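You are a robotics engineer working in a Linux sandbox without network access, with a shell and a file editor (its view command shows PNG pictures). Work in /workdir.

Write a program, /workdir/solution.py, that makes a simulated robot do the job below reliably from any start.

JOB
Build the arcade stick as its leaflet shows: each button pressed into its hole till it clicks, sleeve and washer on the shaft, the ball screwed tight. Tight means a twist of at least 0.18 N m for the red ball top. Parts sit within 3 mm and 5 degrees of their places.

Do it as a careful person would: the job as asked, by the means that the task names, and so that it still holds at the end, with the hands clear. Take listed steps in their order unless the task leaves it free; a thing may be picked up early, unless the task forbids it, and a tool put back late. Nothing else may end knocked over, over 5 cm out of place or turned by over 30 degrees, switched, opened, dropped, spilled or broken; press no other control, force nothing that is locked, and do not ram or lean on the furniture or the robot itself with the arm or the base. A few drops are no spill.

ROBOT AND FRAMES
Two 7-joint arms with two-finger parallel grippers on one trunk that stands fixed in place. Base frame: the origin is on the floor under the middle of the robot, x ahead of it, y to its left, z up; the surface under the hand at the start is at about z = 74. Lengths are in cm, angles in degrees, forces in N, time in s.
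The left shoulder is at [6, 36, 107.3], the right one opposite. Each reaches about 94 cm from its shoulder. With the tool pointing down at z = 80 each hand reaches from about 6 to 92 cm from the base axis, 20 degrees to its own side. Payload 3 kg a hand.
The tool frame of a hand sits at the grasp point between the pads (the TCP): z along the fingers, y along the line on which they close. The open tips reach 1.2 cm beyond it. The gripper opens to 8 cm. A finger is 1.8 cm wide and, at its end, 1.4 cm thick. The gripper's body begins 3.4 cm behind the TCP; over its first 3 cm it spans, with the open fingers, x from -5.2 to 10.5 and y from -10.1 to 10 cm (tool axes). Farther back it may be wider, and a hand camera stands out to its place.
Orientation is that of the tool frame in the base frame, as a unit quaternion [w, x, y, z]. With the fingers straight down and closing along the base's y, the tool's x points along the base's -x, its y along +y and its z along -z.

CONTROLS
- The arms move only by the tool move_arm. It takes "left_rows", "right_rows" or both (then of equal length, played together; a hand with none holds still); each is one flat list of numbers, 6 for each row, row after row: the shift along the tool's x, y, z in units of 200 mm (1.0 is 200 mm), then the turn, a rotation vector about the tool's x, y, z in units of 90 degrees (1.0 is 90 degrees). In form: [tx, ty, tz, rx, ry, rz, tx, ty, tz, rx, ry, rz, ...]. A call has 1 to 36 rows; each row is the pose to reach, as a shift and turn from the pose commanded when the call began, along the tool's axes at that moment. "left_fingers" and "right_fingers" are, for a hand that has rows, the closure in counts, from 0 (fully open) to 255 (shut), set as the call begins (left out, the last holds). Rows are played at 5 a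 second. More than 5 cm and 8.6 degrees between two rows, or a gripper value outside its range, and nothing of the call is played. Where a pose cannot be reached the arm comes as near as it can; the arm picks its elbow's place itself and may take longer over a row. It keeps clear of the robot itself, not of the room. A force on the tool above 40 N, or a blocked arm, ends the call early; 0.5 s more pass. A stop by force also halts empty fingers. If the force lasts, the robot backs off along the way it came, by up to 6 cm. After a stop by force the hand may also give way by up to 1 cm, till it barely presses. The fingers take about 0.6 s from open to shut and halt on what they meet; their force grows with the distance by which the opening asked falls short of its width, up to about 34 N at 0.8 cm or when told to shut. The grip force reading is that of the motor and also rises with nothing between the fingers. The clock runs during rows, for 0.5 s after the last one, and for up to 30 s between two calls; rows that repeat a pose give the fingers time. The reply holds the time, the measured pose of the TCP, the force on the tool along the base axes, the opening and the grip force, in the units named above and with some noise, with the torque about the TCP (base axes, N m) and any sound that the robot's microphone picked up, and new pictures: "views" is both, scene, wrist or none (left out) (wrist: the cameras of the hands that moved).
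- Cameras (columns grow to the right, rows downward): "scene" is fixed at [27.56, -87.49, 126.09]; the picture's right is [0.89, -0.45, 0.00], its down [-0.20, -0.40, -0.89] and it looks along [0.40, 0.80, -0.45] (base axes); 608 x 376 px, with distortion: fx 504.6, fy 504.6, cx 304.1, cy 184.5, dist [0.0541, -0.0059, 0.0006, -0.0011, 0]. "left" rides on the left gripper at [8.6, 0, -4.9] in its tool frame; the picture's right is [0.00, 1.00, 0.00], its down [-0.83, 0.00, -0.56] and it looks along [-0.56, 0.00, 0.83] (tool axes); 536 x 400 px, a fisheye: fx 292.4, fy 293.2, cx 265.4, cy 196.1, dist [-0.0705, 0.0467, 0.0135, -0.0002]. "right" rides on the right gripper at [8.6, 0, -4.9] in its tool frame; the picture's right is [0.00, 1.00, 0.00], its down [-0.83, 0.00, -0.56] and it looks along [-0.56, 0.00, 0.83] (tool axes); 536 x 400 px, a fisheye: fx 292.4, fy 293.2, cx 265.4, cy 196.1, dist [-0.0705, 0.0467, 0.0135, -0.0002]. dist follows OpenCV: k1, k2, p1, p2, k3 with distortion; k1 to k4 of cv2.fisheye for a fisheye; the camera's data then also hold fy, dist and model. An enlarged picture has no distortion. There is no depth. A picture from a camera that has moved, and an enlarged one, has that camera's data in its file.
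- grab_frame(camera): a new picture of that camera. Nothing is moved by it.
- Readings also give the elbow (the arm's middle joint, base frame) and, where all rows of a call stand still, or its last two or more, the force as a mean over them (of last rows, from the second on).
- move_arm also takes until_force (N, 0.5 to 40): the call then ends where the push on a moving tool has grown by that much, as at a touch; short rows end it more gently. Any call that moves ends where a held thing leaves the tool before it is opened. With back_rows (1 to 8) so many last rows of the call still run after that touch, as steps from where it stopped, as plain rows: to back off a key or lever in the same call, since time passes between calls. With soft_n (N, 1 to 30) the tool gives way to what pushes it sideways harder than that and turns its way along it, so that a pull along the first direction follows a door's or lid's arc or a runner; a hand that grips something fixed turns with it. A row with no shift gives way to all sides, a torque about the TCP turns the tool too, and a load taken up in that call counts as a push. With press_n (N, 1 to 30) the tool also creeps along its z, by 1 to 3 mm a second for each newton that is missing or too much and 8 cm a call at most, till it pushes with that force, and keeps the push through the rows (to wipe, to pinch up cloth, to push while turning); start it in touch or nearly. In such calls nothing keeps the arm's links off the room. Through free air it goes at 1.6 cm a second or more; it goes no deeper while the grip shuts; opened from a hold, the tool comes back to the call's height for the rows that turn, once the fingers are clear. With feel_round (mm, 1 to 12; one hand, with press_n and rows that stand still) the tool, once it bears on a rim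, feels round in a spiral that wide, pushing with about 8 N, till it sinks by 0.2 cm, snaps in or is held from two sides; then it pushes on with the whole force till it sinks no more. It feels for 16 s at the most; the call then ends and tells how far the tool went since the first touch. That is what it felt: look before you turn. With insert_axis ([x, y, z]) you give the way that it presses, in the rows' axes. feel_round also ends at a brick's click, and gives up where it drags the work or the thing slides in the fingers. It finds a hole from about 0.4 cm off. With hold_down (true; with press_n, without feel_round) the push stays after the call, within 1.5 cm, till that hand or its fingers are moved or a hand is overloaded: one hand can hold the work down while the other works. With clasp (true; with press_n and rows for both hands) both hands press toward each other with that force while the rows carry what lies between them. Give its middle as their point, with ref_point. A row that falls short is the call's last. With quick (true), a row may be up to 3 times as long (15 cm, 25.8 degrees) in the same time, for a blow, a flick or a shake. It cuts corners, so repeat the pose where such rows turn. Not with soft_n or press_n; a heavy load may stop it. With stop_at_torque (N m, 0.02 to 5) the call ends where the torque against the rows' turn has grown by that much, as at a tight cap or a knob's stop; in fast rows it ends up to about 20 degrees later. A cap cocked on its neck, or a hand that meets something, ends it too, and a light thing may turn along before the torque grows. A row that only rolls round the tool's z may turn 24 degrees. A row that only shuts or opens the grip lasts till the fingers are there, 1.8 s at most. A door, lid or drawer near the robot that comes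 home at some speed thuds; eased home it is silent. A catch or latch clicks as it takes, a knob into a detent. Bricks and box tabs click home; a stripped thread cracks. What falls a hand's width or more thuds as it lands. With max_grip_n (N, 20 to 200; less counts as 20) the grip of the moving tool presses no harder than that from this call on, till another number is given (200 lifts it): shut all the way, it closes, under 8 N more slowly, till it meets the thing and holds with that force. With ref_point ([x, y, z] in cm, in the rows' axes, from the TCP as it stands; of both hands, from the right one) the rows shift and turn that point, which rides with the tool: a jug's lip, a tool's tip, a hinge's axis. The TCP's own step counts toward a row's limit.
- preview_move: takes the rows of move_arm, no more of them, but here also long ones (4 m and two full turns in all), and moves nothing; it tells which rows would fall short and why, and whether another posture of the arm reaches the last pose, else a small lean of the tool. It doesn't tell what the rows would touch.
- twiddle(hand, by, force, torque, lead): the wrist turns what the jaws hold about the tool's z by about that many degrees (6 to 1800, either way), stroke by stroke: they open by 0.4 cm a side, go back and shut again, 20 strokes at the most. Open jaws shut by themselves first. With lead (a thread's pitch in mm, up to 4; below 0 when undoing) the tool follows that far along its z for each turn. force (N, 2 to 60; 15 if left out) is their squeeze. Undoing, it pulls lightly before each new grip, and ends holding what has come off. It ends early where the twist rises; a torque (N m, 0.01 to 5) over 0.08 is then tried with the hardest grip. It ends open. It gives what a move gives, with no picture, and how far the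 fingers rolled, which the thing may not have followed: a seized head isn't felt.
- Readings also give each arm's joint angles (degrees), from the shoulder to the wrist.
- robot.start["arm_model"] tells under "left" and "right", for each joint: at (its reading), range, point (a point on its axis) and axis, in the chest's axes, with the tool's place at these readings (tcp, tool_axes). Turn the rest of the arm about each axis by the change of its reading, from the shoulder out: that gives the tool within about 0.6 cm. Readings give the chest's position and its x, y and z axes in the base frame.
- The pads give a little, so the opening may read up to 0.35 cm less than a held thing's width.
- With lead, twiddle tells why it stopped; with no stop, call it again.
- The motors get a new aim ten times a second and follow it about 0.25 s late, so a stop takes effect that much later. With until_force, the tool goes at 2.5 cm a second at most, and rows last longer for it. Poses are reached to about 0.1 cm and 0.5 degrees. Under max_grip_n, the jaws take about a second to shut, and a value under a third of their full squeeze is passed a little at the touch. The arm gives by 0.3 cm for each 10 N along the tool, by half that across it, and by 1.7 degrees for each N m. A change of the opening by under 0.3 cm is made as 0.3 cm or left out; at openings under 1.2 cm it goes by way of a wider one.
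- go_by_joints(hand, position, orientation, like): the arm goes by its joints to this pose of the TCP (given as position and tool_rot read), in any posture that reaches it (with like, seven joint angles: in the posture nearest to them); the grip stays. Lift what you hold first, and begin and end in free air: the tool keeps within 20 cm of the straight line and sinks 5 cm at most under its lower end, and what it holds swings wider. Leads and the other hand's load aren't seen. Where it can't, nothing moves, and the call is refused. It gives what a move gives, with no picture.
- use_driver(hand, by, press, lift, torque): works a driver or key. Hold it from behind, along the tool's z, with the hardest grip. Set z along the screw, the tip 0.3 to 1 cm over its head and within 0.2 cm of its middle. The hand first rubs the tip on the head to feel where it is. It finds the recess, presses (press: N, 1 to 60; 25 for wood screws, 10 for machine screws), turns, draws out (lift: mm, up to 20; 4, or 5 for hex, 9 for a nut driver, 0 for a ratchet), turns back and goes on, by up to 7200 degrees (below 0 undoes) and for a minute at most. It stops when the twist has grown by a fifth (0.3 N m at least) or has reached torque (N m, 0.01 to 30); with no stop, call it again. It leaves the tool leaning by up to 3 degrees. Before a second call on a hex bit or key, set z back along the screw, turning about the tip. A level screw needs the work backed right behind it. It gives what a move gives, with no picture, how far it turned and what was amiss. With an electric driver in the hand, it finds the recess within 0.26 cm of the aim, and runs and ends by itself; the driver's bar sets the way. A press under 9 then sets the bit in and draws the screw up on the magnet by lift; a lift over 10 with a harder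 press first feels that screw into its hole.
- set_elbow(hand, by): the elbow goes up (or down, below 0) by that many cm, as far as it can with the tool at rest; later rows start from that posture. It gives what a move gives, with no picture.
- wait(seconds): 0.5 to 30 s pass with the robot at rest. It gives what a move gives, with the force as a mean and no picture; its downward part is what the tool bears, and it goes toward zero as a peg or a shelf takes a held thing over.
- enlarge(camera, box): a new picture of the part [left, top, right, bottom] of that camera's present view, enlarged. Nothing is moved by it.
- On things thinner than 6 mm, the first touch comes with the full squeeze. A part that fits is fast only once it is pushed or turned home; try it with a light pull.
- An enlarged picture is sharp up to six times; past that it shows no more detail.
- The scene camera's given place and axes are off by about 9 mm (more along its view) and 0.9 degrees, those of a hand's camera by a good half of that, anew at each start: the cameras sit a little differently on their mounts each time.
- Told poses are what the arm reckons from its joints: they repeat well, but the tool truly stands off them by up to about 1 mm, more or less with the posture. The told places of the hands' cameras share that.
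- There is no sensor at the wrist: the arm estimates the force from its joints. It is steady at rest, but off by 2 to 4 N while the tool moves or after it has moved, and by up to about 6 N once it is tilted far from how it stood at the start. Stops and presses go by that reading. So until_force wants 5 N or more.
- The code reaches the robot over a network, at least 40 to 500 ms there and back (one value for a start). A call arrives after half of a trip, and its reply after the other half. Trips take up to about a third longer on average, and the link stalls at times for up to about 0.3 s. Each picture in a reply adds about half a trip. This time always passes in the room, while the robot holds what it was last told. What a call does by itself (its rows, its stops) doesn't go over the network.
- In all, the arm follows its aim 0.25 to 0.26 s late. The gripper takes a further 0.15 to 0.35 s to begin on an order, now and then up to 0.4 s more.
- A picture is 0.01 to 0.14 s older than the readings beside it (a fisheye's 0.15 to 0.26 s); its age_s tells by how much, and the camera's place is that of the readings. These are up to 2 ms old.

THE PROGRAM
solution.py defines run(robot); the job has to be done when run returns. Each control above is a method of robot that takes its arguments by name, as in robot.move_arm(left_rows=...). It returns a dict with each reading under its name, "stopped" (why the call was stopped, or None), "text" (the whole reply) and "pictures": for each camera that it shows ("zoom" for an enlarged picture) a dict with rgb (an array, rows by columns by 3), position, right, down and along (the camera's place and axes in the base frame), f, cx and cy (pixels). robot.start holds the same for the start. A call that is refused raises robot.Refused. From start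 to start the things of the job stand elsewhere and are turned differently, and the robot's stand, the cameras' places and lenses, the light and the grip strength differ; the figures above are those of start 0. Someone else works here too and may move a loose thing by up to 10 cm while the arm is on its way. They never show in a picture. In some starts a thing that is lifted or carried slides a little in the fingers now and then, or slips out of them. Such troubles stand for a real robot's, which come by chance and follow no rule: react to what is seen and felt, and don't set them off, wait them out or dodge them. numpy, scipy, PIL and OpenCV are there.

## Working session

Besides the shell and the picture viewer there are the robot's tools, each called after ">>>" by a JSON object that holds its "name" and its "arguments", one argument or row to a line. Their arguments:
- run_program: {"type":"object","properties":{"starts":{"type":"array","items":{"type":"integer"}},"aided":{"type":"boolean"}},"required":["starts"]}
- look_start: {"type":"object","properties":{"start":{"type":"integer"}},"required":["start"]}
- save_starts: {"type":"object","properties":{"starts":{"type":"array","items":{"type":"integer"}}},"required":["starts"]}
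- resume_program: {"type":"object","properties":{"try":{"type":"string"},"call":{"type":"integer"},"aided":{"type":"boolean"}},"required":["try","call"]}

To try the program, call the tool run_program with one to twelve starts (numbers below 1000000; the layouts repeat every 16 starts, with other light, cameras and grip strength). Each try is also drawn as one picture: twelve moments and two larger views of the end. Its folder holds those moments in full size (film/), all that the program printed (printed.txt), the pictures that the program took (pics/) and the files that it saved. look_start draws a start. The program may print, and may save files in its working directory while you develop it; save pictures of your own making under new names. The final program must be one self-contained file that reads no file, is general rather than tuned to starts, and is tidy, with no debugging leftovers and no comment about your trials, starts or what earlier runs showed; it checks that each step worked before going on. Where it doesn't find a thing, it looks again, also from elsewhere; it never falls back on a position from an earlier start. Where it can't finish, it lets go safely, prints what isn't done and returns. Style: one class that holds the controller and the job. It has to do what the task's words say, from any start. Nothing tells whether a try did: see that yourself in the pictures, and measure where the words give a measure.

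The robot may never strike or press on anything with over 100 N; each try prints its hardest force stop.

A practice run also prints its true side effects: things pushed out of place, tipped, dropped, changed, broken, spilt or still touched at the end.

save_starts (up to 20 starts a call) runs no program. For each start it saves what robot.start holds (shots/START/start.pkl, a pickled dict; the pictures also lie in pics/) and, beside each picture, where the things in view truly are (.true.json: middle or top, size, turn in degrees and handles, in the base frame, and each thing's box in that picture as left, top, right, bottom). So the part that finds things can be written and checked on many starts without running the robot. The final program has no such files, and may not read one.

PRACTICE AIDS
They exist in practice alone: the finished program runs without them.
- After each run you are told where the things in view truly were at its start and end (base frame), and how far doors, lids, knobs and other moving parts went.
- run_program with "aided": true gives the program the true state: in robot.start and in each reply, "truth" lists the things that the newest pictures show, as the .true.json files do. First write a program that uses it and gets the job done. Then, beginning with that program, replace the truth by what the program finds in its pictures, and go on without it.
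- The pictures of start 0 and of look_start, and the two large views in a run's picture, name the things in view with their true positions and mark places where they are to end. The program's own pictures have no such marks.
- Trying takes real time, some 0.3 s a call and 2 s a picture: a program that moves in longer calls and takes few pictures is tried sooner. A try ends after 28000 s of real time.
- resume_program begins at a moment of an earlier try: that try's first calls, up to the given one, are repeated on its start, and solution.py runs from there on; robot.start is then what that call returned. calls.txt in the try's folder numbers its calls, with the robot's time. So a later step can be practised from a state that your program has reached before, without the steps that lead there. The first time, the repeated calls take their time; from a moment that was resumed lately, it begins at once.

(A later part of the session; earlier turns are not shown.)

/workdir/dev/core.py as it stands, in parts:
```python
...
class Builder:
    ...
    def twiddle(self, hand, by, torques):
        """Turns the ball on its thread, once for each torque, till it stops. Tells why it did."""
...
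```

>>> {"name": "run_program", "arguments": {
  "starts": [1000,1001,1002,1003,1004,1005,1006,1007,1008,1009,1010,1011]
}}

```text
start 1000: the program ran to its end; ended at 947 s after 524 calls; force stops 0; side effects: none; picture: runs/037_start1000/film.png
truly, at the start (base frame, cm): shaft sleeve middle [82.4, 33.6, 76.6], turned -96.0 degrees; red dust washer middle [76.5, 34.0, 76.5], turned -90.0 degrees; red arcade button middle [91.8, -20.0, 75.6], turned 91.0 degrees; yellow arcade button middle [91.1, -29.0, 75.6], turned 43.0 degrees; green arcade button middle [60.3, -21.7, 75.3], turned -113.0 degrees; blue arcade button middle [74.8, -15.8, 76.5], turned -17.0 degrees; orange arcade button middle [65.8, -29.7, 75.6], turned 172.0 degrees; purple arcade button middle [69.3, -18.6, 76.5], turned -180.0 degrees; white arcade button middle [62.1, 35.1, 75.3], turned -16.0 degrees; black arcade button middle [64.0, 17.6, 75.3], turned -67.0 degrees; red ball top middle [55.5, 22.8, 75.7], turned 43.0 degrees; arcade stick case middle [77.0, 6.0, 79.5], turned -90.0 degrees; arcade stick board middle [77.0, 6.0, 75.4], turned -90.0 degrees
truly, at the end (base frame, cm): shaft sleeve middle [75.7, 14.3, 81.6], turned -99.0 degrees; red dust washer middle [75.6, 14.3, 80.3], turned -91.0 degrees; red arcade button middle [77.4, 4.9, 79.7], turned 87.0 degrees; yellow arcade button middle [78.8, 0.7, 79.7], turned -6.0 degrees; green arcade button middle [78.4, -3.7, 79.7], turned -72.0 degrees; blue arcade button middle [72.6, 5.5, 79.7], turned -67.0 degrees; orange arcade button middle [74.0, 1.3, 79.7], turned 4.0 degrees; purple arcade button middle [73.6, -3.1, 79.7], turned -179.0 degrees; white arcade button middle [83.8, 2.1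, 79.7], turned -50.0 degrees; black arcade button middle [83.8, -2.4, 79.7], turned -17.0 degrees; red ball top middle [75.7, 14.3, 84.6], turned -80.0 degrees
The arcade stick is built.

start 1001: the program ran to its end; ended at 957 s after 440 calls; force stops 0; side effects: none; picture: runs/037_start1001/film.png
truly, at the start (base frame, cm): shaft sleeve middle [67.8, 28.3, 76.6], turned -120.0 degrees; red dust washer middle [66.5, 24.0, 76.5], turned -90.0 degrees; red arcade button middle [53.3, -32.2, 75.6], turned 97.0 degrees; yellow arcade button middle [61.6, -38.6, 75.3], turned 58.0 degrees; green arcade button middle [67.9, -41.2, 75.3], turned 134.0 degrees; blue arcade button middle [58.0, -23.4, 76.5], turned -17.0 degrees; orange arcade button middle [75.5, -23.8, 76.5], turned 109.0 degrees; purple arcade button middle [74.9, -42.7, 75.3], turned 50.0 degrees; white arcade button middle [71.3, 15.0, 76.5], turned -39.0 degrees; black arcade button middle [73.2, 33.5, 75.3], turned 39.0 degrees; red ball top middle [60.3, 32.1, 75.7], turned 146.0 degrees; arcade stick case middle [67.0, -4.0, 79.5], turned -90.0 degrees; arcade stick board middle [67.0, -4.0, 75.4], turned -90.0 degrees; arcade stick leaflet middle [93.6, -6.5, 87.3], turned -86.0 degrees
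truly, at the end (base frame, cm): shaft sleeve middle [65.7, 4.3, 81.6], turned -125.0 degrees; red dust washer middle [65.6, 4.2, 80.3], turned -89.0 degrees; red arcade button middle [67.4, -5.1, 79.7], turned -170.0 degrees; yellow arcade button middle [68.8, -9.3, 79.7], turned 109.0 degrees; green arcade button middle [68.4, -13.7, 79.7], turned 75.0 degrees; blue arcade button middle [62.6, -4.5, 79.7], turned -58.0 degrees; orange arcade button middle [64.0, -8.7, 79.7], turned 159.0 degrees; purple arcade button middle [63.6, -13.1, 79.7], turned 10.0 degrees; white arcade button middle [73.8, -7.9, 79.7], turned 11.0 degrees; black arcade button middle [73.8, -12.4, 79.7], turned -167.0 degrees; red ball top middle [65.7, 4.3, 84.6], turned 119.0 degrees
The arcade stick is built.

start 1002: the program ran to its end; ended at 878 s after 407 calls; force stops 0; side effects: none; picture: runs/037_start1002/film.png
truly, at the start (base frame, cm): shaft sleeve middle [71.2, 23.9, 76.6], turned -154.0 degrees; red dust washer middle [66.5, 19.0, 76.5], turned -90.0 degrees; red arcade button middle [77.0, -44.1, 75.6], turned 148.0 degrees; yellow arcade button middle [80.3, -3.2, 75.3], turned -156.0 degrees; green arcade button middle [80.6, -21.3, 75.3], turned 74.0 degrees; blue arcade button middle [57.8, -43.5, 75.3], turned -145.0 degrees; orange arcade button middle [71.9, -44.4, 75.3], turned 84.0 degrees; purple arcade button middle [49.7, -32.9, 75.3], turned -103.0 degrees; white arcade button middle [80.0, 17.7, 75.3], turned 7.0 degrees; black arcade button middle [56.2, 21.3, 76.5], turned -9.0 degrees; red ball top middle [45.7, 9.7, 75.7], turned -99.0 degrees; arcade stick case middle [67.0, -9.0, 79.5], turned -90.0 degrees; arcade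 stick board middle [67.0, -9.0, 75.4], turned -90.0 degrees
truly, at the end (base frame, cm): shaft sleeve middle [65.7, -0.7, 81.6], turned -159.0 degrees; red dust washer middle [65.8, -0.7, 80.3], turned -90.0 degrees; red arcade button middle [67.4, -10.1, 79.7], turned -158.0 degrees; yellow arcade button middle [68.8, -14.3, 79.7], turned 165.0 degrees; green arcade button middle [68.4, -18.7, 79.7], turned 134.0 degrees; blue arcade button middle [62.6, -9.5, 79.7], turned 154.0 degrees; orange arcade button middle [64.0, -13.7, 79.7], turned 134.0 degrees; purple arcade button middle [63.6, -18.1, 79.7], turned -115.0 degrees; white arcade button middle [73.8, -12.8, 79.7], turned -25.0 degrees; black arcade button middle [73.8, -17.3, 79.7], turned -39.0 degrees; red ball top middle [65.7, -0.7, 84.6], turned -59.0 degrees
The arcade stick is built.

start 1003: the program ran to its end; ended at 755 s after 388 calls; force stops 0; side effects: none; picture: runs/037_start1003/film.png
truly, at the start (base frame, cm): shaft sleeve middle [59.5, 25.4, 75.4], turned -87.0 degrees; red dust washer middle [71.5, 34.0, 76.5], turned -90.0 degrees; red arcade button middle [66.7, -20.4, 76.5], turned -143.0 degrees; yellow arcade button middle [88.5, -23.3, 75.3], turned 14.0 degrees; green arcade button middle [77.8, -15.7, 76.5], turned 159.0 degrees; blue arcade button middle [80.2, -22.2, 76.5], turned 140.0 degrees; orange arcade button middle [79.9, -32.0, 75.3], turned 159.0 degrees; purple arcade button middle [66.9, -31.5, 75.3], turned -178.0 degrees; white arcade button middle [57.8, 33.3, 75.3], turned -96.0 degrees; black arcade button middle [87.5, 31.9, 75.3], turned 132.0 degrees; red ball top middle [82.1, 32.3, 76.9], turned 79.0 degrees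; arcade stick case middle [72.0, 6.0, 79.5], turned -90.0 degrees; arcade stick board middle [72.0, 6.0, 75.4], turned -90.0 degrees
truly, at the end (base frame, cm): shaft sleeve middle [70.8, 14.3, 81.6], turned -87.0 degrees; red dust washer middle [70.8, 14.3, 80.3], turned -91.0 degrees; red arcade button middle [72.4, 4.9, 79.7], turned -143.0 degrees; yellow arcade button middle [73.8, 0.7, 79.7], turned -25.0 degrees; green arcade button middle [73.4, -3.7, 79.7], turned 99.0 degrees; blue arcade button middle [67.6, 5.5, 79.7], turned 100.0 degrees; orange arcade button middle [69.0, 1.3, 79.7], turned 100.0 degrees; purple arcade button middle [68.6, -3.1, 79.7], turned -178.0 degrees; white arcade button middle [78.8, 2.1, 79.7], turned -96.0 degrees; black arcade button middle [78.8, -2.4, 79.7], turned 92.0 degrees; red ball top middle [70.8, 14.3, 84.6], turned 53.0 degrees
The arcade stick is built.

start 1004: the program ran to its end; ended at 739 s after 416 calls; force stops 0; side effects: none; picture: runs/037_start1004/film.png
truly, at the start (base frame, cm): shaft sleeve middle [81.4, 34.8, 75.4], turned 80.0 degrees; red dust washer middle [66.5, 29.0, 76.5], turned -90.0 degrees; red arcade button middle [59.2, -31.5, 76.5], turned 104.0 degrees; yellow arcade button middle [65.5, -24.5, 76.5], turned -95.0 degrees; green arcade button middle [70.5, -34.6, 75.3], turned -74.0 degrees; blue arcade button middle [76.1, -33.7, 75.7], turned 119.0 degrees; orange arcade button middle [54.0, -24.5, 75.3], turned -57.0 degrees; purple arcade button middle [81.5, -20.4, 75.6], turned -118.0 degrees; white arcade button middle [69.4, 38.3, 75.3], turned 174.0 degrees; black arcade button middle [57.2, 29.0, 76.5], turned -59.0 degrees; red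 ball top middle [50.6, 27.3, 75.7], turned 23.0 degrees; arcade stick case middle [67.0, 1.0, 79.5], turned -90.0 degrees; arcade stick board middle [67.0, 1.0, 75.4], turned -90.0 degrees
truly, at the end (base frame, cm): shaft sleeve middle [65.7, 9.3, 81.6], turned 81.0 degrees; red dust washer middle [65.7, 9.2, 80.3], turned -90.0 degrees; red arcade button middle [67.4, -0.1, 79.7], turned 124.0 degrees; yellow arcade button middle [68.8, -4.3, 79.7], turned -95.0 degrees; green arcade button middle [68.4, -8.7, 79.7], turned -72.0 degrees; blue arcade button middle [62.6, 0.5, 79.7], turned 51.0 degrees; orange arcade button middle [64.0, -3.7, 79.7], turned -7.0 degrees; purple arcade button middle [63.6, -8.1, 79.7], turned -37.0 degrees; white arcade button middle [73.8, -2.9, 79.7], turned 174.0 degrees; black arcade button middle [73.8, -7.4, 79.7], turned -88.0 degrees; red ball top middle [65.8, 9.3, 84.6], turned -19.0 degrees
green button: it has been moved
The arcade stick is built.

start 1005: the program ran to its end; ended at 755 s after 416 calls; force stops 0; side effects: none; picture: runs/037_start1005/film.png
truly, at the start (base frame, cm): shaft sleeve middle [86.0, 40.4, 74.6], turned -83.0 degrees; red dust washer middle [71.5, 39.0, 76.5], turned -90.0 degrees; red arcade button middle [80.0, -7.6, 76.5], turned -133.0 degrees; yellow arcade button middle [57.7, -23.0, 75.3], turned 122.0 degrees; green arcade button middle [67.8, -24.3, 75.3], turned 63.0 degrees; blue arcade button middle [76.2, -26.8, 75.3], turned 67.0 degrees; orange arcade button middle [55.2, 13.6, 75.3], turned 43.0 degrees; purple arcade button middle [65.3, -9.6, 76.5], turned -144.0 degrees; white arcade button middle [68.4, 47.9, 75.3], turned 103.0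 degrees; black arcade button middle [57.2, 32.3, 75.3], turned -83.0 degrees; red ball top middle [62.3, 38.0, 76.9], turned 37.0 degrees; arcade stick case middle [72.0, 11.0, 79.5], turned -90.0 degrees; arcade stick board middle [72.0, 11.0, 75.4], turned -90.0 degrees
truly, at the end (base frame, cm): shaft sleeve middle [70.7, 19.3, 81.6], turned 85.0 degrees; red dust washer middle [70.7, 19.3, 80.3], turned -90.0 degrees; red arcade button middle [72.4, 9.9, 79.7], turned -133.0 degrees; yellow arcade button middle [73.8, 5.7, 79.7], turned -150.0 degrees; green arcade button middle [73.4, 1.3, 79.7], turned 20.0 degrees; blue arcade button middle [67.6, 10.5, 79.7], turned 28.0 degrees; orange arcade button middle [69.0, 6.3, 79.7], turned -17.0 degrees; purple arcade button middle [68.6, 1.9, 79.7], turned -73.0 degrees; white arcade button middle [78.8, 7.1, 79.7], turned 102.0 degrees; black arcade button middle [78.8, 2.6, 79.7], turned 27.0 degrees; red ball top middle [70.8, 19.3, 84.6], turned 6.0 degrees
yellow button: it has been moved
The arcade stick is built.

start 1006: the program ran to its end; ended at 929 s after 429 calls; force stops 0; side effects: none; picture: runs/037_start1006/film.png
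truly, at the start (base frame, cm): shaft sleeve middle [79.9, 25.6, 76.6], turned -173.0 degrees; red dust washer middle [71.5, 29.0, 76.5], turned -90.0 degrees; red arcade button middle [58.4, -27.0, 75.6], turned -96.0 degrees; yellow arcade button middle [66.0, -30.1, 76.5], turned -163.0 degrees; green arcade button middle [81.0, -29.9, 76.5], turned -54.0 degrees; blue arcade button middle [68.1, -36.7, 75.3], turned -68.0 degrees; orange arcade button middle [64.5, -21.5, 76.5], turned 20.0 degrees; purple arcade button middle [74.5, -34.5, 75.3], turned 124.0 degrees; white arcade button middle [80.9, 20.3, 76.5], turned -2.0 degrees; black arcade button middle [56.8, 27.5, 75.3], turned 95.0 degrees; red ball top middle [81.8, 41.3, 75.7], turned -23.0 degrees; arcade stick case middle [72.0, 1.0, 79.5], turned -90.0 degrees; arcade stick board middle [72.0, 1.0, 75.4], turned -90.0 degrees
truly, at the end (base frame, cm): shaft sleeve middle [70.7, 9.3, 81.6], turned -175.0 degrees; red dust washer middle [70.8, 9.3, 80.3], turned -90.0 degrees; red arcade button middle [72.4, -0.1, 79.7], turned -34.0 degrees; yellow arcade button middle [73.8, -4.3, 79.7], turned -142.0 degrees; green arcade button middle [73.4, -8.7, 79.7], turned -133.0 degrees; blue arcade button middle [67.6, 0.5, 79.7], turned -107.0 degrees; orange arcade button middle [69.0, -3.7, 79.7], turned 120.0 degrees; purple arcade button middle [68.6, -8.1, 79.7], turned 165.0 degrees; white arcade button middle [78.8, -2.9, 79.7], turned 68.0 degrees; black arcade button middle [78.8, -7.4, 79.7], turned 66.0 degrees; red ball top middle [70.7, 9.3, 84.6], turned 14.0 degrees
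yellow button: it has been moved
The arcade stick is built.

start 1007: the program ran to its end; ended at 714 s after 387 calls; force stops 0; side effects: none; picture: runs/037_start1007/film.png
truly, at the start (base frame, cm): shaft sleeve middle [85.0, 40.2, 75.4], turned -47.0 degrees; red dust washer middle [71.5, 34.0, 76.5], turned -90.0 degrees; red arcade button middle [63.5, -15.1, 76.5], turned -122.0 degrees; yellow arcade button middle [78.6, -19.5, 76.5], turned 28.0 degrees; green arcade button middle [86.0, -26.8, 75.3], turned 106.0 degrees; blue arcade button middle [65.3, -28.6, 75.3], turned -147.0 degrees; orange arcade button middle [56.8, 13.3, 75.3], turned 104.0 degrees; purple arcade button middle [56.7, -17.6, 75.3], turned -23.0 degrees; white arcade button middle [60.8, 33.9, 76.5], turned 153.0 degrees; black arcade button middle [73.4, 25.0, 76.5], turned 28.0 degrees; red ball top middle [58.2, 26.5, 75.7], turned -26.0 degrees; arcade stick case middle [72.0, 6.0, 79.5], turned -90.0 degrees; arcade stick board middle [72.0, 6.0, 75.4], turned -90.0 degrees
truly, at the end (base frame, cm): shaft sleeve middle [70.7, 14.3, 81.6], turned -47.0 degrees; red dust washer middle [70.7, 14.3, 80.3], turned -89.0 degrees; red arcade button middle [72.4, 4.9, 79.7], turned -121.0 degrees; yellow arcade button middle [73.8, 0.7, 79.7], turned 29.0 degrees; green arcade button middle [73.4, -3.7, 79.7], turned 8.0 degrees; blue arcade button middle [67.6, 5.5, 79.7], turned 144.0 degrees; orange arcade button middle [69.0, 1.3, 79.7], turned -126.0 degrees; purple arcade button middle [68.6, -3.1, 79.7], turned -62.0 degrees; white arcade button middle [78.8, 2.2, 79.7], turned 103.0 degrees; black arcade button middle [78.8, -2.3,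 79.7], turned 28.0 degrees; red ball top middle [70.7, 14.3, 84.6], turned -46.0 degrees
The arcade stick is built.

start 1008: the program ran to its end; ended at 741 s after 413 calls; force stops 0; side effects: none; picture: runs/037_start1008/film.png
truly, at the start (base frame, cm): shaft sleeve middle [62.5, 23.0, 76.6], turned -110.0 degrees; red dust washer middle [71.5, 19.0, 76.5], turned -90.0 degrees; red arcade button middle [86.8, -39.3, 75.3], turned 64.0 degrees; yellow arcade button middle [77.7, -46.7, 75.3], turned 61.0 degrees; green arcade button middle [71.0, -38.3, 76.5], turned -115.0 degrees; blue arcade button middle [65.3, -43.7, 75.3], turned -11.0 degrees; orange arcade button middle [79.3, -28.6, 76.5], turned 168.0 degrees; purple arcade button middle [57.7, -3.6, 75.3], turned 56.0 degrees; white arcade button middle [56.4, 3.8, 75.3], turned -155.0 degrees; black arcade button middle [69.9, 29.6, 75.3], turned -160.0 degrees; red ball top middle [62.9, 17.7, 76.9], turned 47.0 degrees; arcade stick case middle [72.0, -9.0, 79.5], turned -90.0 degrees; arcade stick board middle [72.0, -9.0, 75.4], turned -90.0 degrees
truly, at the end (base frame, cm): shaft sleeve middle [70.8, -0.7, 81.6], turned -111.0 degrees; red dust washer middle [70.8, -0.7, 80.3], turned -81.0 degrees; red arcade button middle [72.4, -10.1, 79.7], turned 68.0 degrees; yellow arcade button middle [73.8, -14.3, 79.7], turned 72.0 degrees; green arcade button middle [73.4, -18.7, 79.7], turned -175.0 degrees; blue arcade button middle [67.6, -9.5, 79.7], turned 39.0 degrees; orange arcade button middle [69.0, -13.7, 79.7], turned -163.0 degrees; purple arcade button middle [68.6, -18.1, 79.7], turned 6.0 degrees; white arcade button middle [78.8, -12.9, 79.7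], turned -154.0 degrees; black arcade button middle [78.8, -17.4, 79.7], turned 126.0 degrees; red ball top middle [70.8, -0.7, 84.6], turned 25.0 degrees
The arcade stick is built.

start 1009: the program ran to its end; ended at 882 s after 406 calls; force stops 0; side effects: none; picture: runs/037_start1009/film.png
truly, at the start (base frame, cm): shaft sleeve middle [69.0, 23.7, 76.6], turned 162.0 degrees; red dust washer middle [61.5, 24.0, 76.5], turned -90.0 degrees; red arcade button middle [66.7, -24.9, 76.5], turned -77.0 degrees; yellow arcade button middle [63.1, -41.2, 75.3], turned -24.0 degrees; green arcade button middle [47.0, -36.9, 75.3], turned -1.0 degrees; blue arcade button middle [76.7, -27.9, 75.6], turned -77.0 degrees; orange arcade button middle [48.6, -27.3, 75.3], turned 99.0 degrees; purple arcade button middle [44.7, -4.3, 75.3], turned 98.0 degrees; white arcade button middle [47.8, 19.4, 75.3], turned 51.0 degrees; black arcade button middle [75.2, 30.8, 75.3], turned -26.0 degrees; red ball top middle [63.2, 32.2, 75.7], turned -103.0 degrees; arcade stick case middle [62.0, -4.0, 79.5], turned -90.0 degrees; arcade stick board middle [62.0, -4.0, 75.4], turned -90.0 degrees
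truly, at the end (base frame, cm): shaft sleeve middle [60.8, 4.3, 81.6], turned 153.0 degrees; red dust washer middle [60.8, 4.3, 80.3], turned -90.0 degrees; red arcade button middle [62.4, -5.1, 79.7], turned -71.0 degrees; yellow arcade button middle [63.8, -9.3, 79.7], turned 37.0 degrees; green arcade button middle [63.4, -13.7, 79.7], turned -112.0 degrees; blue arcade button middle [57.6, -4.5, 79.7], turned -103.0 degrees; orange arcade button middle [59.0, -8.7, 79.7], turned 60.0 degrees; purple arcade button middle [58.6, -13.1, 79.7], turned 72.0 degrees; white arcade button middle [68.8, -7.9, 79.7], turned 51.0 degrees; black arcade button middle [68.8, -12.4, 79.7], turned -15.0 degrees; red ball top middle [60.7, 4.3, 84.6], turned -128.0 degrees
The arcade stick is built.

start 1010: the program ran to its end; ended at 1001 s after 459 calls; force stops 0; side effects: none; picture: runs/037_start1010/film.png
truly, at the start (base frame, cm): shaft sleeve middle [56.8, 9.6, 76.6], turned 95.0 degrees; red dust washer middle [66.5, 19.0, 76.5], turned -90.0 degrees; red arcade button middle [83.7, -34.3, 75.3], turned -89.0 degrees; yellow arcade button middle [68.2, -31.9, 76.5], turned -39.0 degrees; green arcade button middle [73.3, -45.1, 75.3], turned -38.0 degrees; blue arcade button middle [81.1, -40.9, 75.3], turned -164.0 degrees; orange arcade button middle [63.8, -46.4, 75.3], turned -9.0 degrees; purple arcade button middle [48.9, -39.4, 75.3], turned 127.0 degrees; white arcade button middle [50.1, 23.6, 75.3], turned -8.0 degrees; black arcade button middle [70.2, 13.3, 76.5], turned -117.0 degrees; red ball top middle [76.6, 26.8, 75.7], turned 121.0 degrees; arcade stick case middle [67.0, -9.0, 79.5], turned -90.0 degrees; arcade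 stick board middle [67.0, -9.0, 75.4], turned -90.0 degrees
truly, at the end (base frame, cm): shaft sleeve middle [65.8, -0.7, 81.6], turned 98.0 degrees; red dust washer middle [65.9, -0.7, 80.3], turned -90.0 degrees; red arcade button middle [67.4, -10.1, 79.7], turned -39.0 degrees; yellow arcade button middle [68.8, -14.3, 79.7], turned -19.0 degrees; green arcade button middle [68.4, -18.7, 79.7], turned 102.0 degrees; blue arcade button middle [62.6, -9.5, 79.7], turned -163.0 degrees; orange arcade button middle [64.0, -13.7, 79.7], turned 72.0 degrees; purple arcade button middle [63.6, -18.1, 79.7], turned -48.0 degrees; white arcade button middle [73.8, -12.9, 79.7], turned -78.0 degrees; black arcade button middle [73.8, -17.4, 79.7], turned -116.0 degrees; red ball top middle [65.8, -0.7, 84.6], turned 105.0 degrees
The arcade stick is built.

start 1011: the program ran to its end; ended at 851 s after 441 calls; force stops 0; side effects: none; picture: runs/037_start1011/film.png
truly, at the start (base frame, cm): shaft sleeve middle [66.1, 40.4, 74.6], turned -180.0 degrees; red dust washer middle [71.5, 34.0, 76.5], turned -90.0 degrees; red arcade button middle [57.6, -19.9, 75.3], turned -46.0 degrees; yellow arcade button middle [85.3, 6.5, 75.3], turned 102.0 degrees; green arcade button middle [85.4, -9.8, 75.3], turned -23.0 degrees; blue arcade button middle [65.1, -30.2, 75.6], turned -3.0 degrees; orange arcade button middle [70.3, -16.8, 76.5], turned -5.0 degrees; purple arcade button middle [58.9, -26.2, 75.3], turned 158.0 degrees; white arcade button middle [81.6, 43.7, 75.3], turned -140.0 degrees; black arcade button middle [68.3, 43.4, 75.3], turned -143.0 degrees; red ball top middle [53.3, 27.5, 75.7], turned -91.0 degrees; arcade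 stick case middle [72.0, 6.0, 79.5], turned -90.0 degrees; arcade stick board middle [72.0, 6.0, 75.4], turned -90.0 degrees
truly, at the end (base frame, cm): shaft sleeve middle [70.8, 14.2, 81.6], turned 66.0 degrees; red dust washer middle [70.8, 14.2, 80.3], turned -90.0 degrees; red arcade button middle [72.4, 4.9, 79.7], turned -44.0 degrees; yellow arcade button middle [73.8, 0.7, 79.7], turned 72.0 degrees; green arcade button middle [73.4, -3.7, 79.7], turned -143.0 degrees; blue arcade button middle [67.6, 5.4, 79.7], turned 57.0 degrees; orange arcade button middle [69.0, 1.2, 79.7], turned 65.0 degrees; purple arcade button middle [68.6, -3.2, 79.7], turned 108.0 degrees; white arcade button middle [78.8, 2.1, 79.7], turned 170.0 degrees; black arcade button middle [78.8, -2.4, 79.7], turned -82.0 degrees; red ball top middle [70.8, 14.3, 84.6], turned -49.0 degrees
The arcade stick is built.
```

View /workdir/runs/037_start1011/film.png

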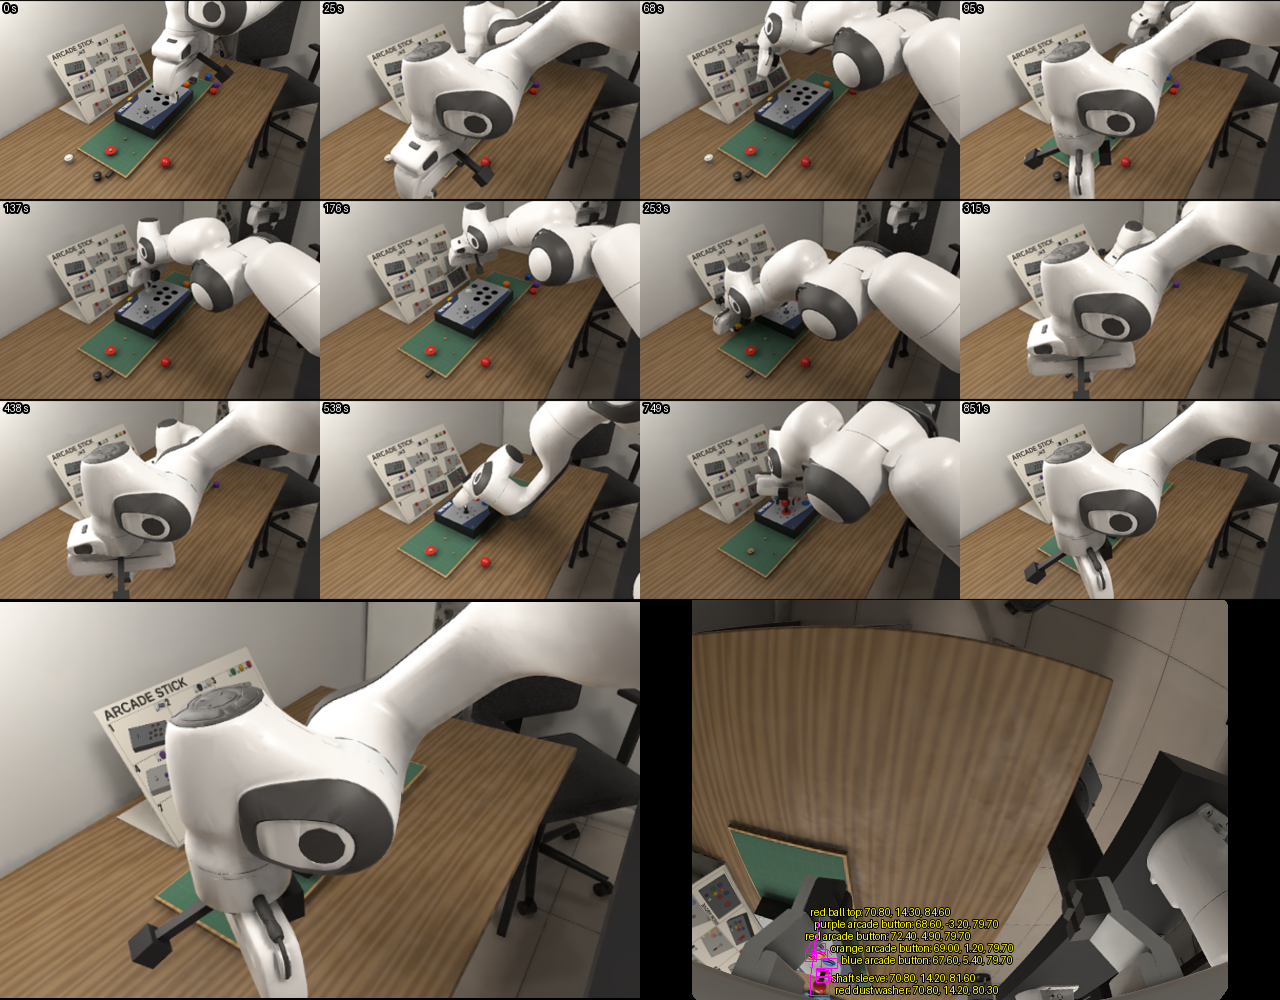

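```bash
cd /workdir; ls runs/037_start1011 runs/037_start1011/film; grep -c . runs/037_start1011/calls.txt; grep twiddle runs/037_start1011/calls.txt | cut -c1-300; tail -8 runs/037_start1011/calls.txt | cut -c1-200; ls runs/037_start1011/pics | tail -4; grep -h "twiddle" runs/036_start3*/log.txt | cut -c1-230 | tail -14
```

```text
runs/037_start1011:
calls.txt
film
film.png
pics
printed.txt
solution.py

runs/037_start1011/film:
00_0s.png
01_25s.png
02_68s.png
03_95s.png
04_137s.png
05_176s.png
06_253s.png
07_315s.png
08_438s.png
09_538s.png
10_749s.png
11_851s.png
441
431 748.7 s twiddle
432 814.4 s twiddle
433 840.2 s twiddle
434 841.7 s move_arm
435 843.3 s move_arm
436 843.8 s preview_move
437 845.9 s move_arm
438 846.0 s grab_frame
439 846.5 s enlarge
440 847.0 s preview_move
441 850.8 s move_arm
488_left.json
488_left.png
489_zoom.json
489_zoom.png
   #399 twiddle None [70.82 19.25 85.01] [ 0.14 -0.07  0.18]
   #400 twiddle the twist at the wrist rose to the torque asked for [70.75 19.24 84.95] [ 0.15 -0.33  0.2 ]
   #436 twiddle None [70.8  9.2 85.3] [-0.06 -0.26  0.04]
   #437 twiddle None [70.74  9.25 85.11] [ 0.31 -0.25 -0.05]
   #438 twiddle the twist at the wrist rose to the torque asked for [70.7   9.18 85.03] [ 0.21 -0.08 -0.03]
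   #377 twiddle None [70.81 14.2  85.4 ] [ 0.31 -0.02  0.06]
   #378 twiddle None [70.76 14.22 85.13] [ 0.34 -0.03  0.13]
   #379 twiddle the twist at the wrist rose to the torque asked for [70.83 14.27 85.09] [ 0.12 -0.16  0.22]
   #470 twiddle None [70.78 14.2  85.28] [ 0.11 -0.29  0.  ]
   #471 twiddle None [70.72 14.24 85.  ] [ 0.06 -0.03  0.31]
   #472 twiddle the twist at the wrist rose to the torque asked for [70.7  14.21 84.96] [ 0.17 -0.03  0.3 ]
   #421 twiddle None [70.79  4.27 85.28] [-0.22 -0.16  0.1 ]
   #422 twiddle None [70.81  4.25 85.01] [0.15 0.03 0.05]
   #423 twiddle the twist at the wrist rose to the torque asked for [70.78  4.26 84.94] [0.22 0.01 0.17]
```

```bash
cd /workdir && cat > dev/t_end.py <<'EOF'
import sys, glob
from PIL import Image, ImageDraw
runs = sorted(glob.glob('runs/%s_start*' % sys.argv[1]))
sheet = Image.new('RGB', (4 * 400, 3 * 300))
for i, r in enumerate(runs):
    f = sorted(p for p in glob.glob(r + '/pics/*.png') if 'zoom' not in p and 'scene' not in p)[-1]
    im = Image.open(f).convert('RGB').resize((400, 300), Image.LANCZOS); ImageDraw.Draw(im).text((4, 4), r[9:], fill='yellow')
    sheet.paste(im, (i % 4 * 400, i // 4 * 300))
sheet.save('pics/ends.png')
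EOF
python3 dev/t_end.py 037; cmp solution.py runs/037_start1011/solution.py && echo same
```

```text
same
```

View /workdir/pics/ends.png

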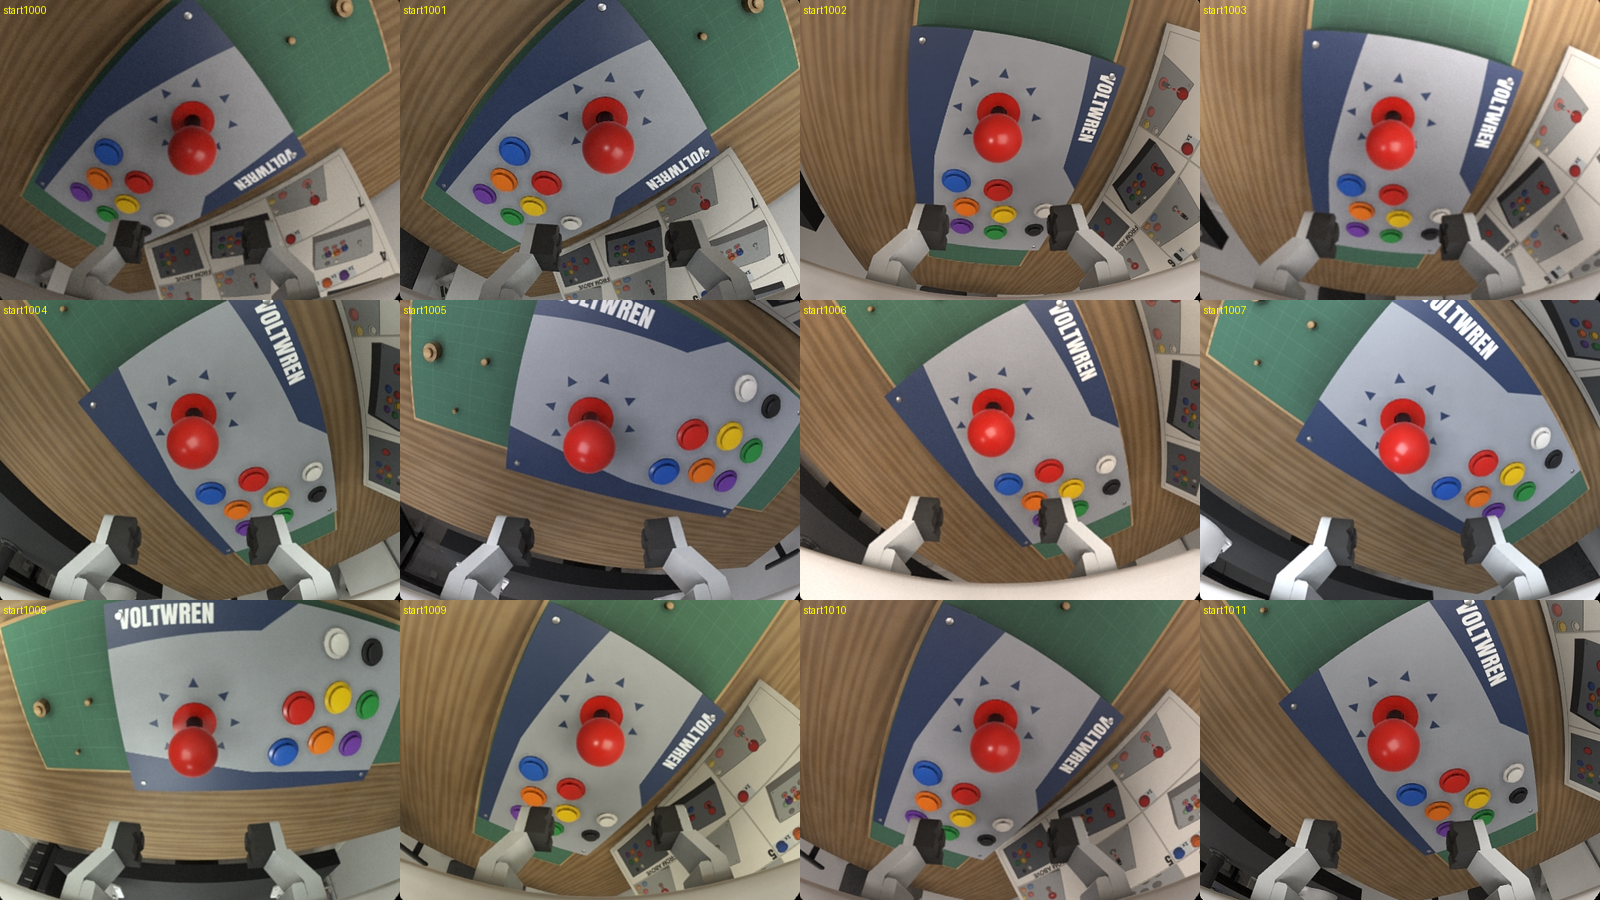

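```bash
cd /workdir && cp solution.py dev/final_037.py && cat > solution.py <<'EOF'
def run(robot):
    hand = 'left'
    print('start', robot.start['stopped'], robot.start[hand + '_position'])
    for torque in (0.18, 0.22, 0.26, 0.3, 0.36):
        r = robot.twiddle(hand=hand, by=-40, force=20, torque=torque, lead=-1)
        t = [x for x in r['truth'] if x['name'] == 'red ball top'] if r.get('truth') else None
        g = robot.grab_frame(camera=hand)
        t = [(x['centre'], x.get('turn', x.get('yaw'))) for x in g['truth'] if x['name'] == 'red ball top']
        print(torque, r['stopped'], t, [l for l in r['text'].split('\n') if 'roll' in l])
EOF
```

```text
(no output)
```

>>> {"name": "resume_program", "arguments": {
  "try": "037_start1011",
  "call": 433,
  "aided": true
}}

```text
start 1011: the program ran to its end; ended at 896 s after 10 calls; force stops 0; side effects: none; picture: runs/038_start1011/film.png
truly, at the start (base frame, cm): shaft sleeve middle [66.1, 40.4, 74.6], turned -180.0 degrees; red dust washer middle [71.5, 34.0, 76.5], turned -90.0 degrees; red arcade button middle [57.6, -19.9, 75.3], turned -46.0 degrees; yellow arcade button middle [85.3, 6.5, 75.3], turned 102.0 degrees; green arcade button middle [85.4, -9.8, 75.3], turned -23.0 degrees; blue arcade button middle [65.1, -30.2, 75.6], turned -3.0 degrees; orange arcade button middle [70.3, -16.8, 76.5], turned -5.0 degrees; purple arcade button middle [58.9, -26.2, 75.3], turned 158.0 degrees; white arcade button middle [81.6, 43.7, 75.3], turned -140.0 degrees; black arcade button middle [68.3, 43.4, 75.3], turned -143.0 degrees; red ball top middle [53.3, 27.5, 75.7], turned -91.0 degrees; arcade stick case middle [72.0, 6.0, 79.5], turned -90.0 degrees; arcade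 stick board middle [72.0, 6.0, 75.4], turned -90.0 degrees
truly, at the end (base frame, cm): shaft sleeve middle [70.7, 14.4, 81.6], turned 67.0 degrees; red dust washer middle [70.7, 14.4, 80.3], turned -90.0 degrees; red arcade button middle [72.3, 5.1, 79.7], turned -44.0 degrees; yellow arcade button middle [73.8, 0.9, 79.7], turned 72.0 degrees; green arcade button middle [73.4, -3.5, 79.7], turned -143.0 degrees; blue arcade button middle [67.5, 5.6, 79.7], turned 57.0 degrees; orange arcade button middle [69.0, 1.4, 79.7], turned 65.0 degrees; purple arcade button middle [68.6, -3.0, 79.7], turned 108.0 degrees; white arcade button middle [78.8, 2.3, 79.7], turned 170.0 degrees; black arcade button middle [78.8, -2.2, 79.7], turned -82.0 degrees; red ball top middle [70.7, 14.5, 84.6], turned 76.0 degrees; arcade stick case middle [71.9, 6.3, 79.5], turned -90.0 degrees; arcade stick board middle [72.0, 6.0, 75.4], turned -90.0 degrees; arcade stick leaflet middle [99.8, 6.2, 87.3], turned -90.0 degrees
start the twist at the wrist rose to the torque asked for [70.77, 14.2, 84.92]
0.18 the twist at the wrist rose to the torque asked for [([70.7, 14.3, 84.6], -46.0)] ['fingers rolled: 0.0']
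0.22 the twist at the wrist rose to the torque asked for [([70.7, 14.4, 84.6], -44.0)] ['fingers rolled: -2.0']
0.26 None [([70.7, 14.5, 84.6], -4.0)] ['fingers rolled: -40.0']
0.3 None [([70.7, 14.5, 84.6], 37.0)] ['fingers rolled: -40.0']
0.36 None [([70.7, 14.5, 84.6], 76.0)] ['fingers rolled: -40.0']
```

```bash
cd /workdir && cp dev/final_037.py solution.py && cmp solution.py runs/037_start1011/solution.py && echo restored
```

```text
restored
```

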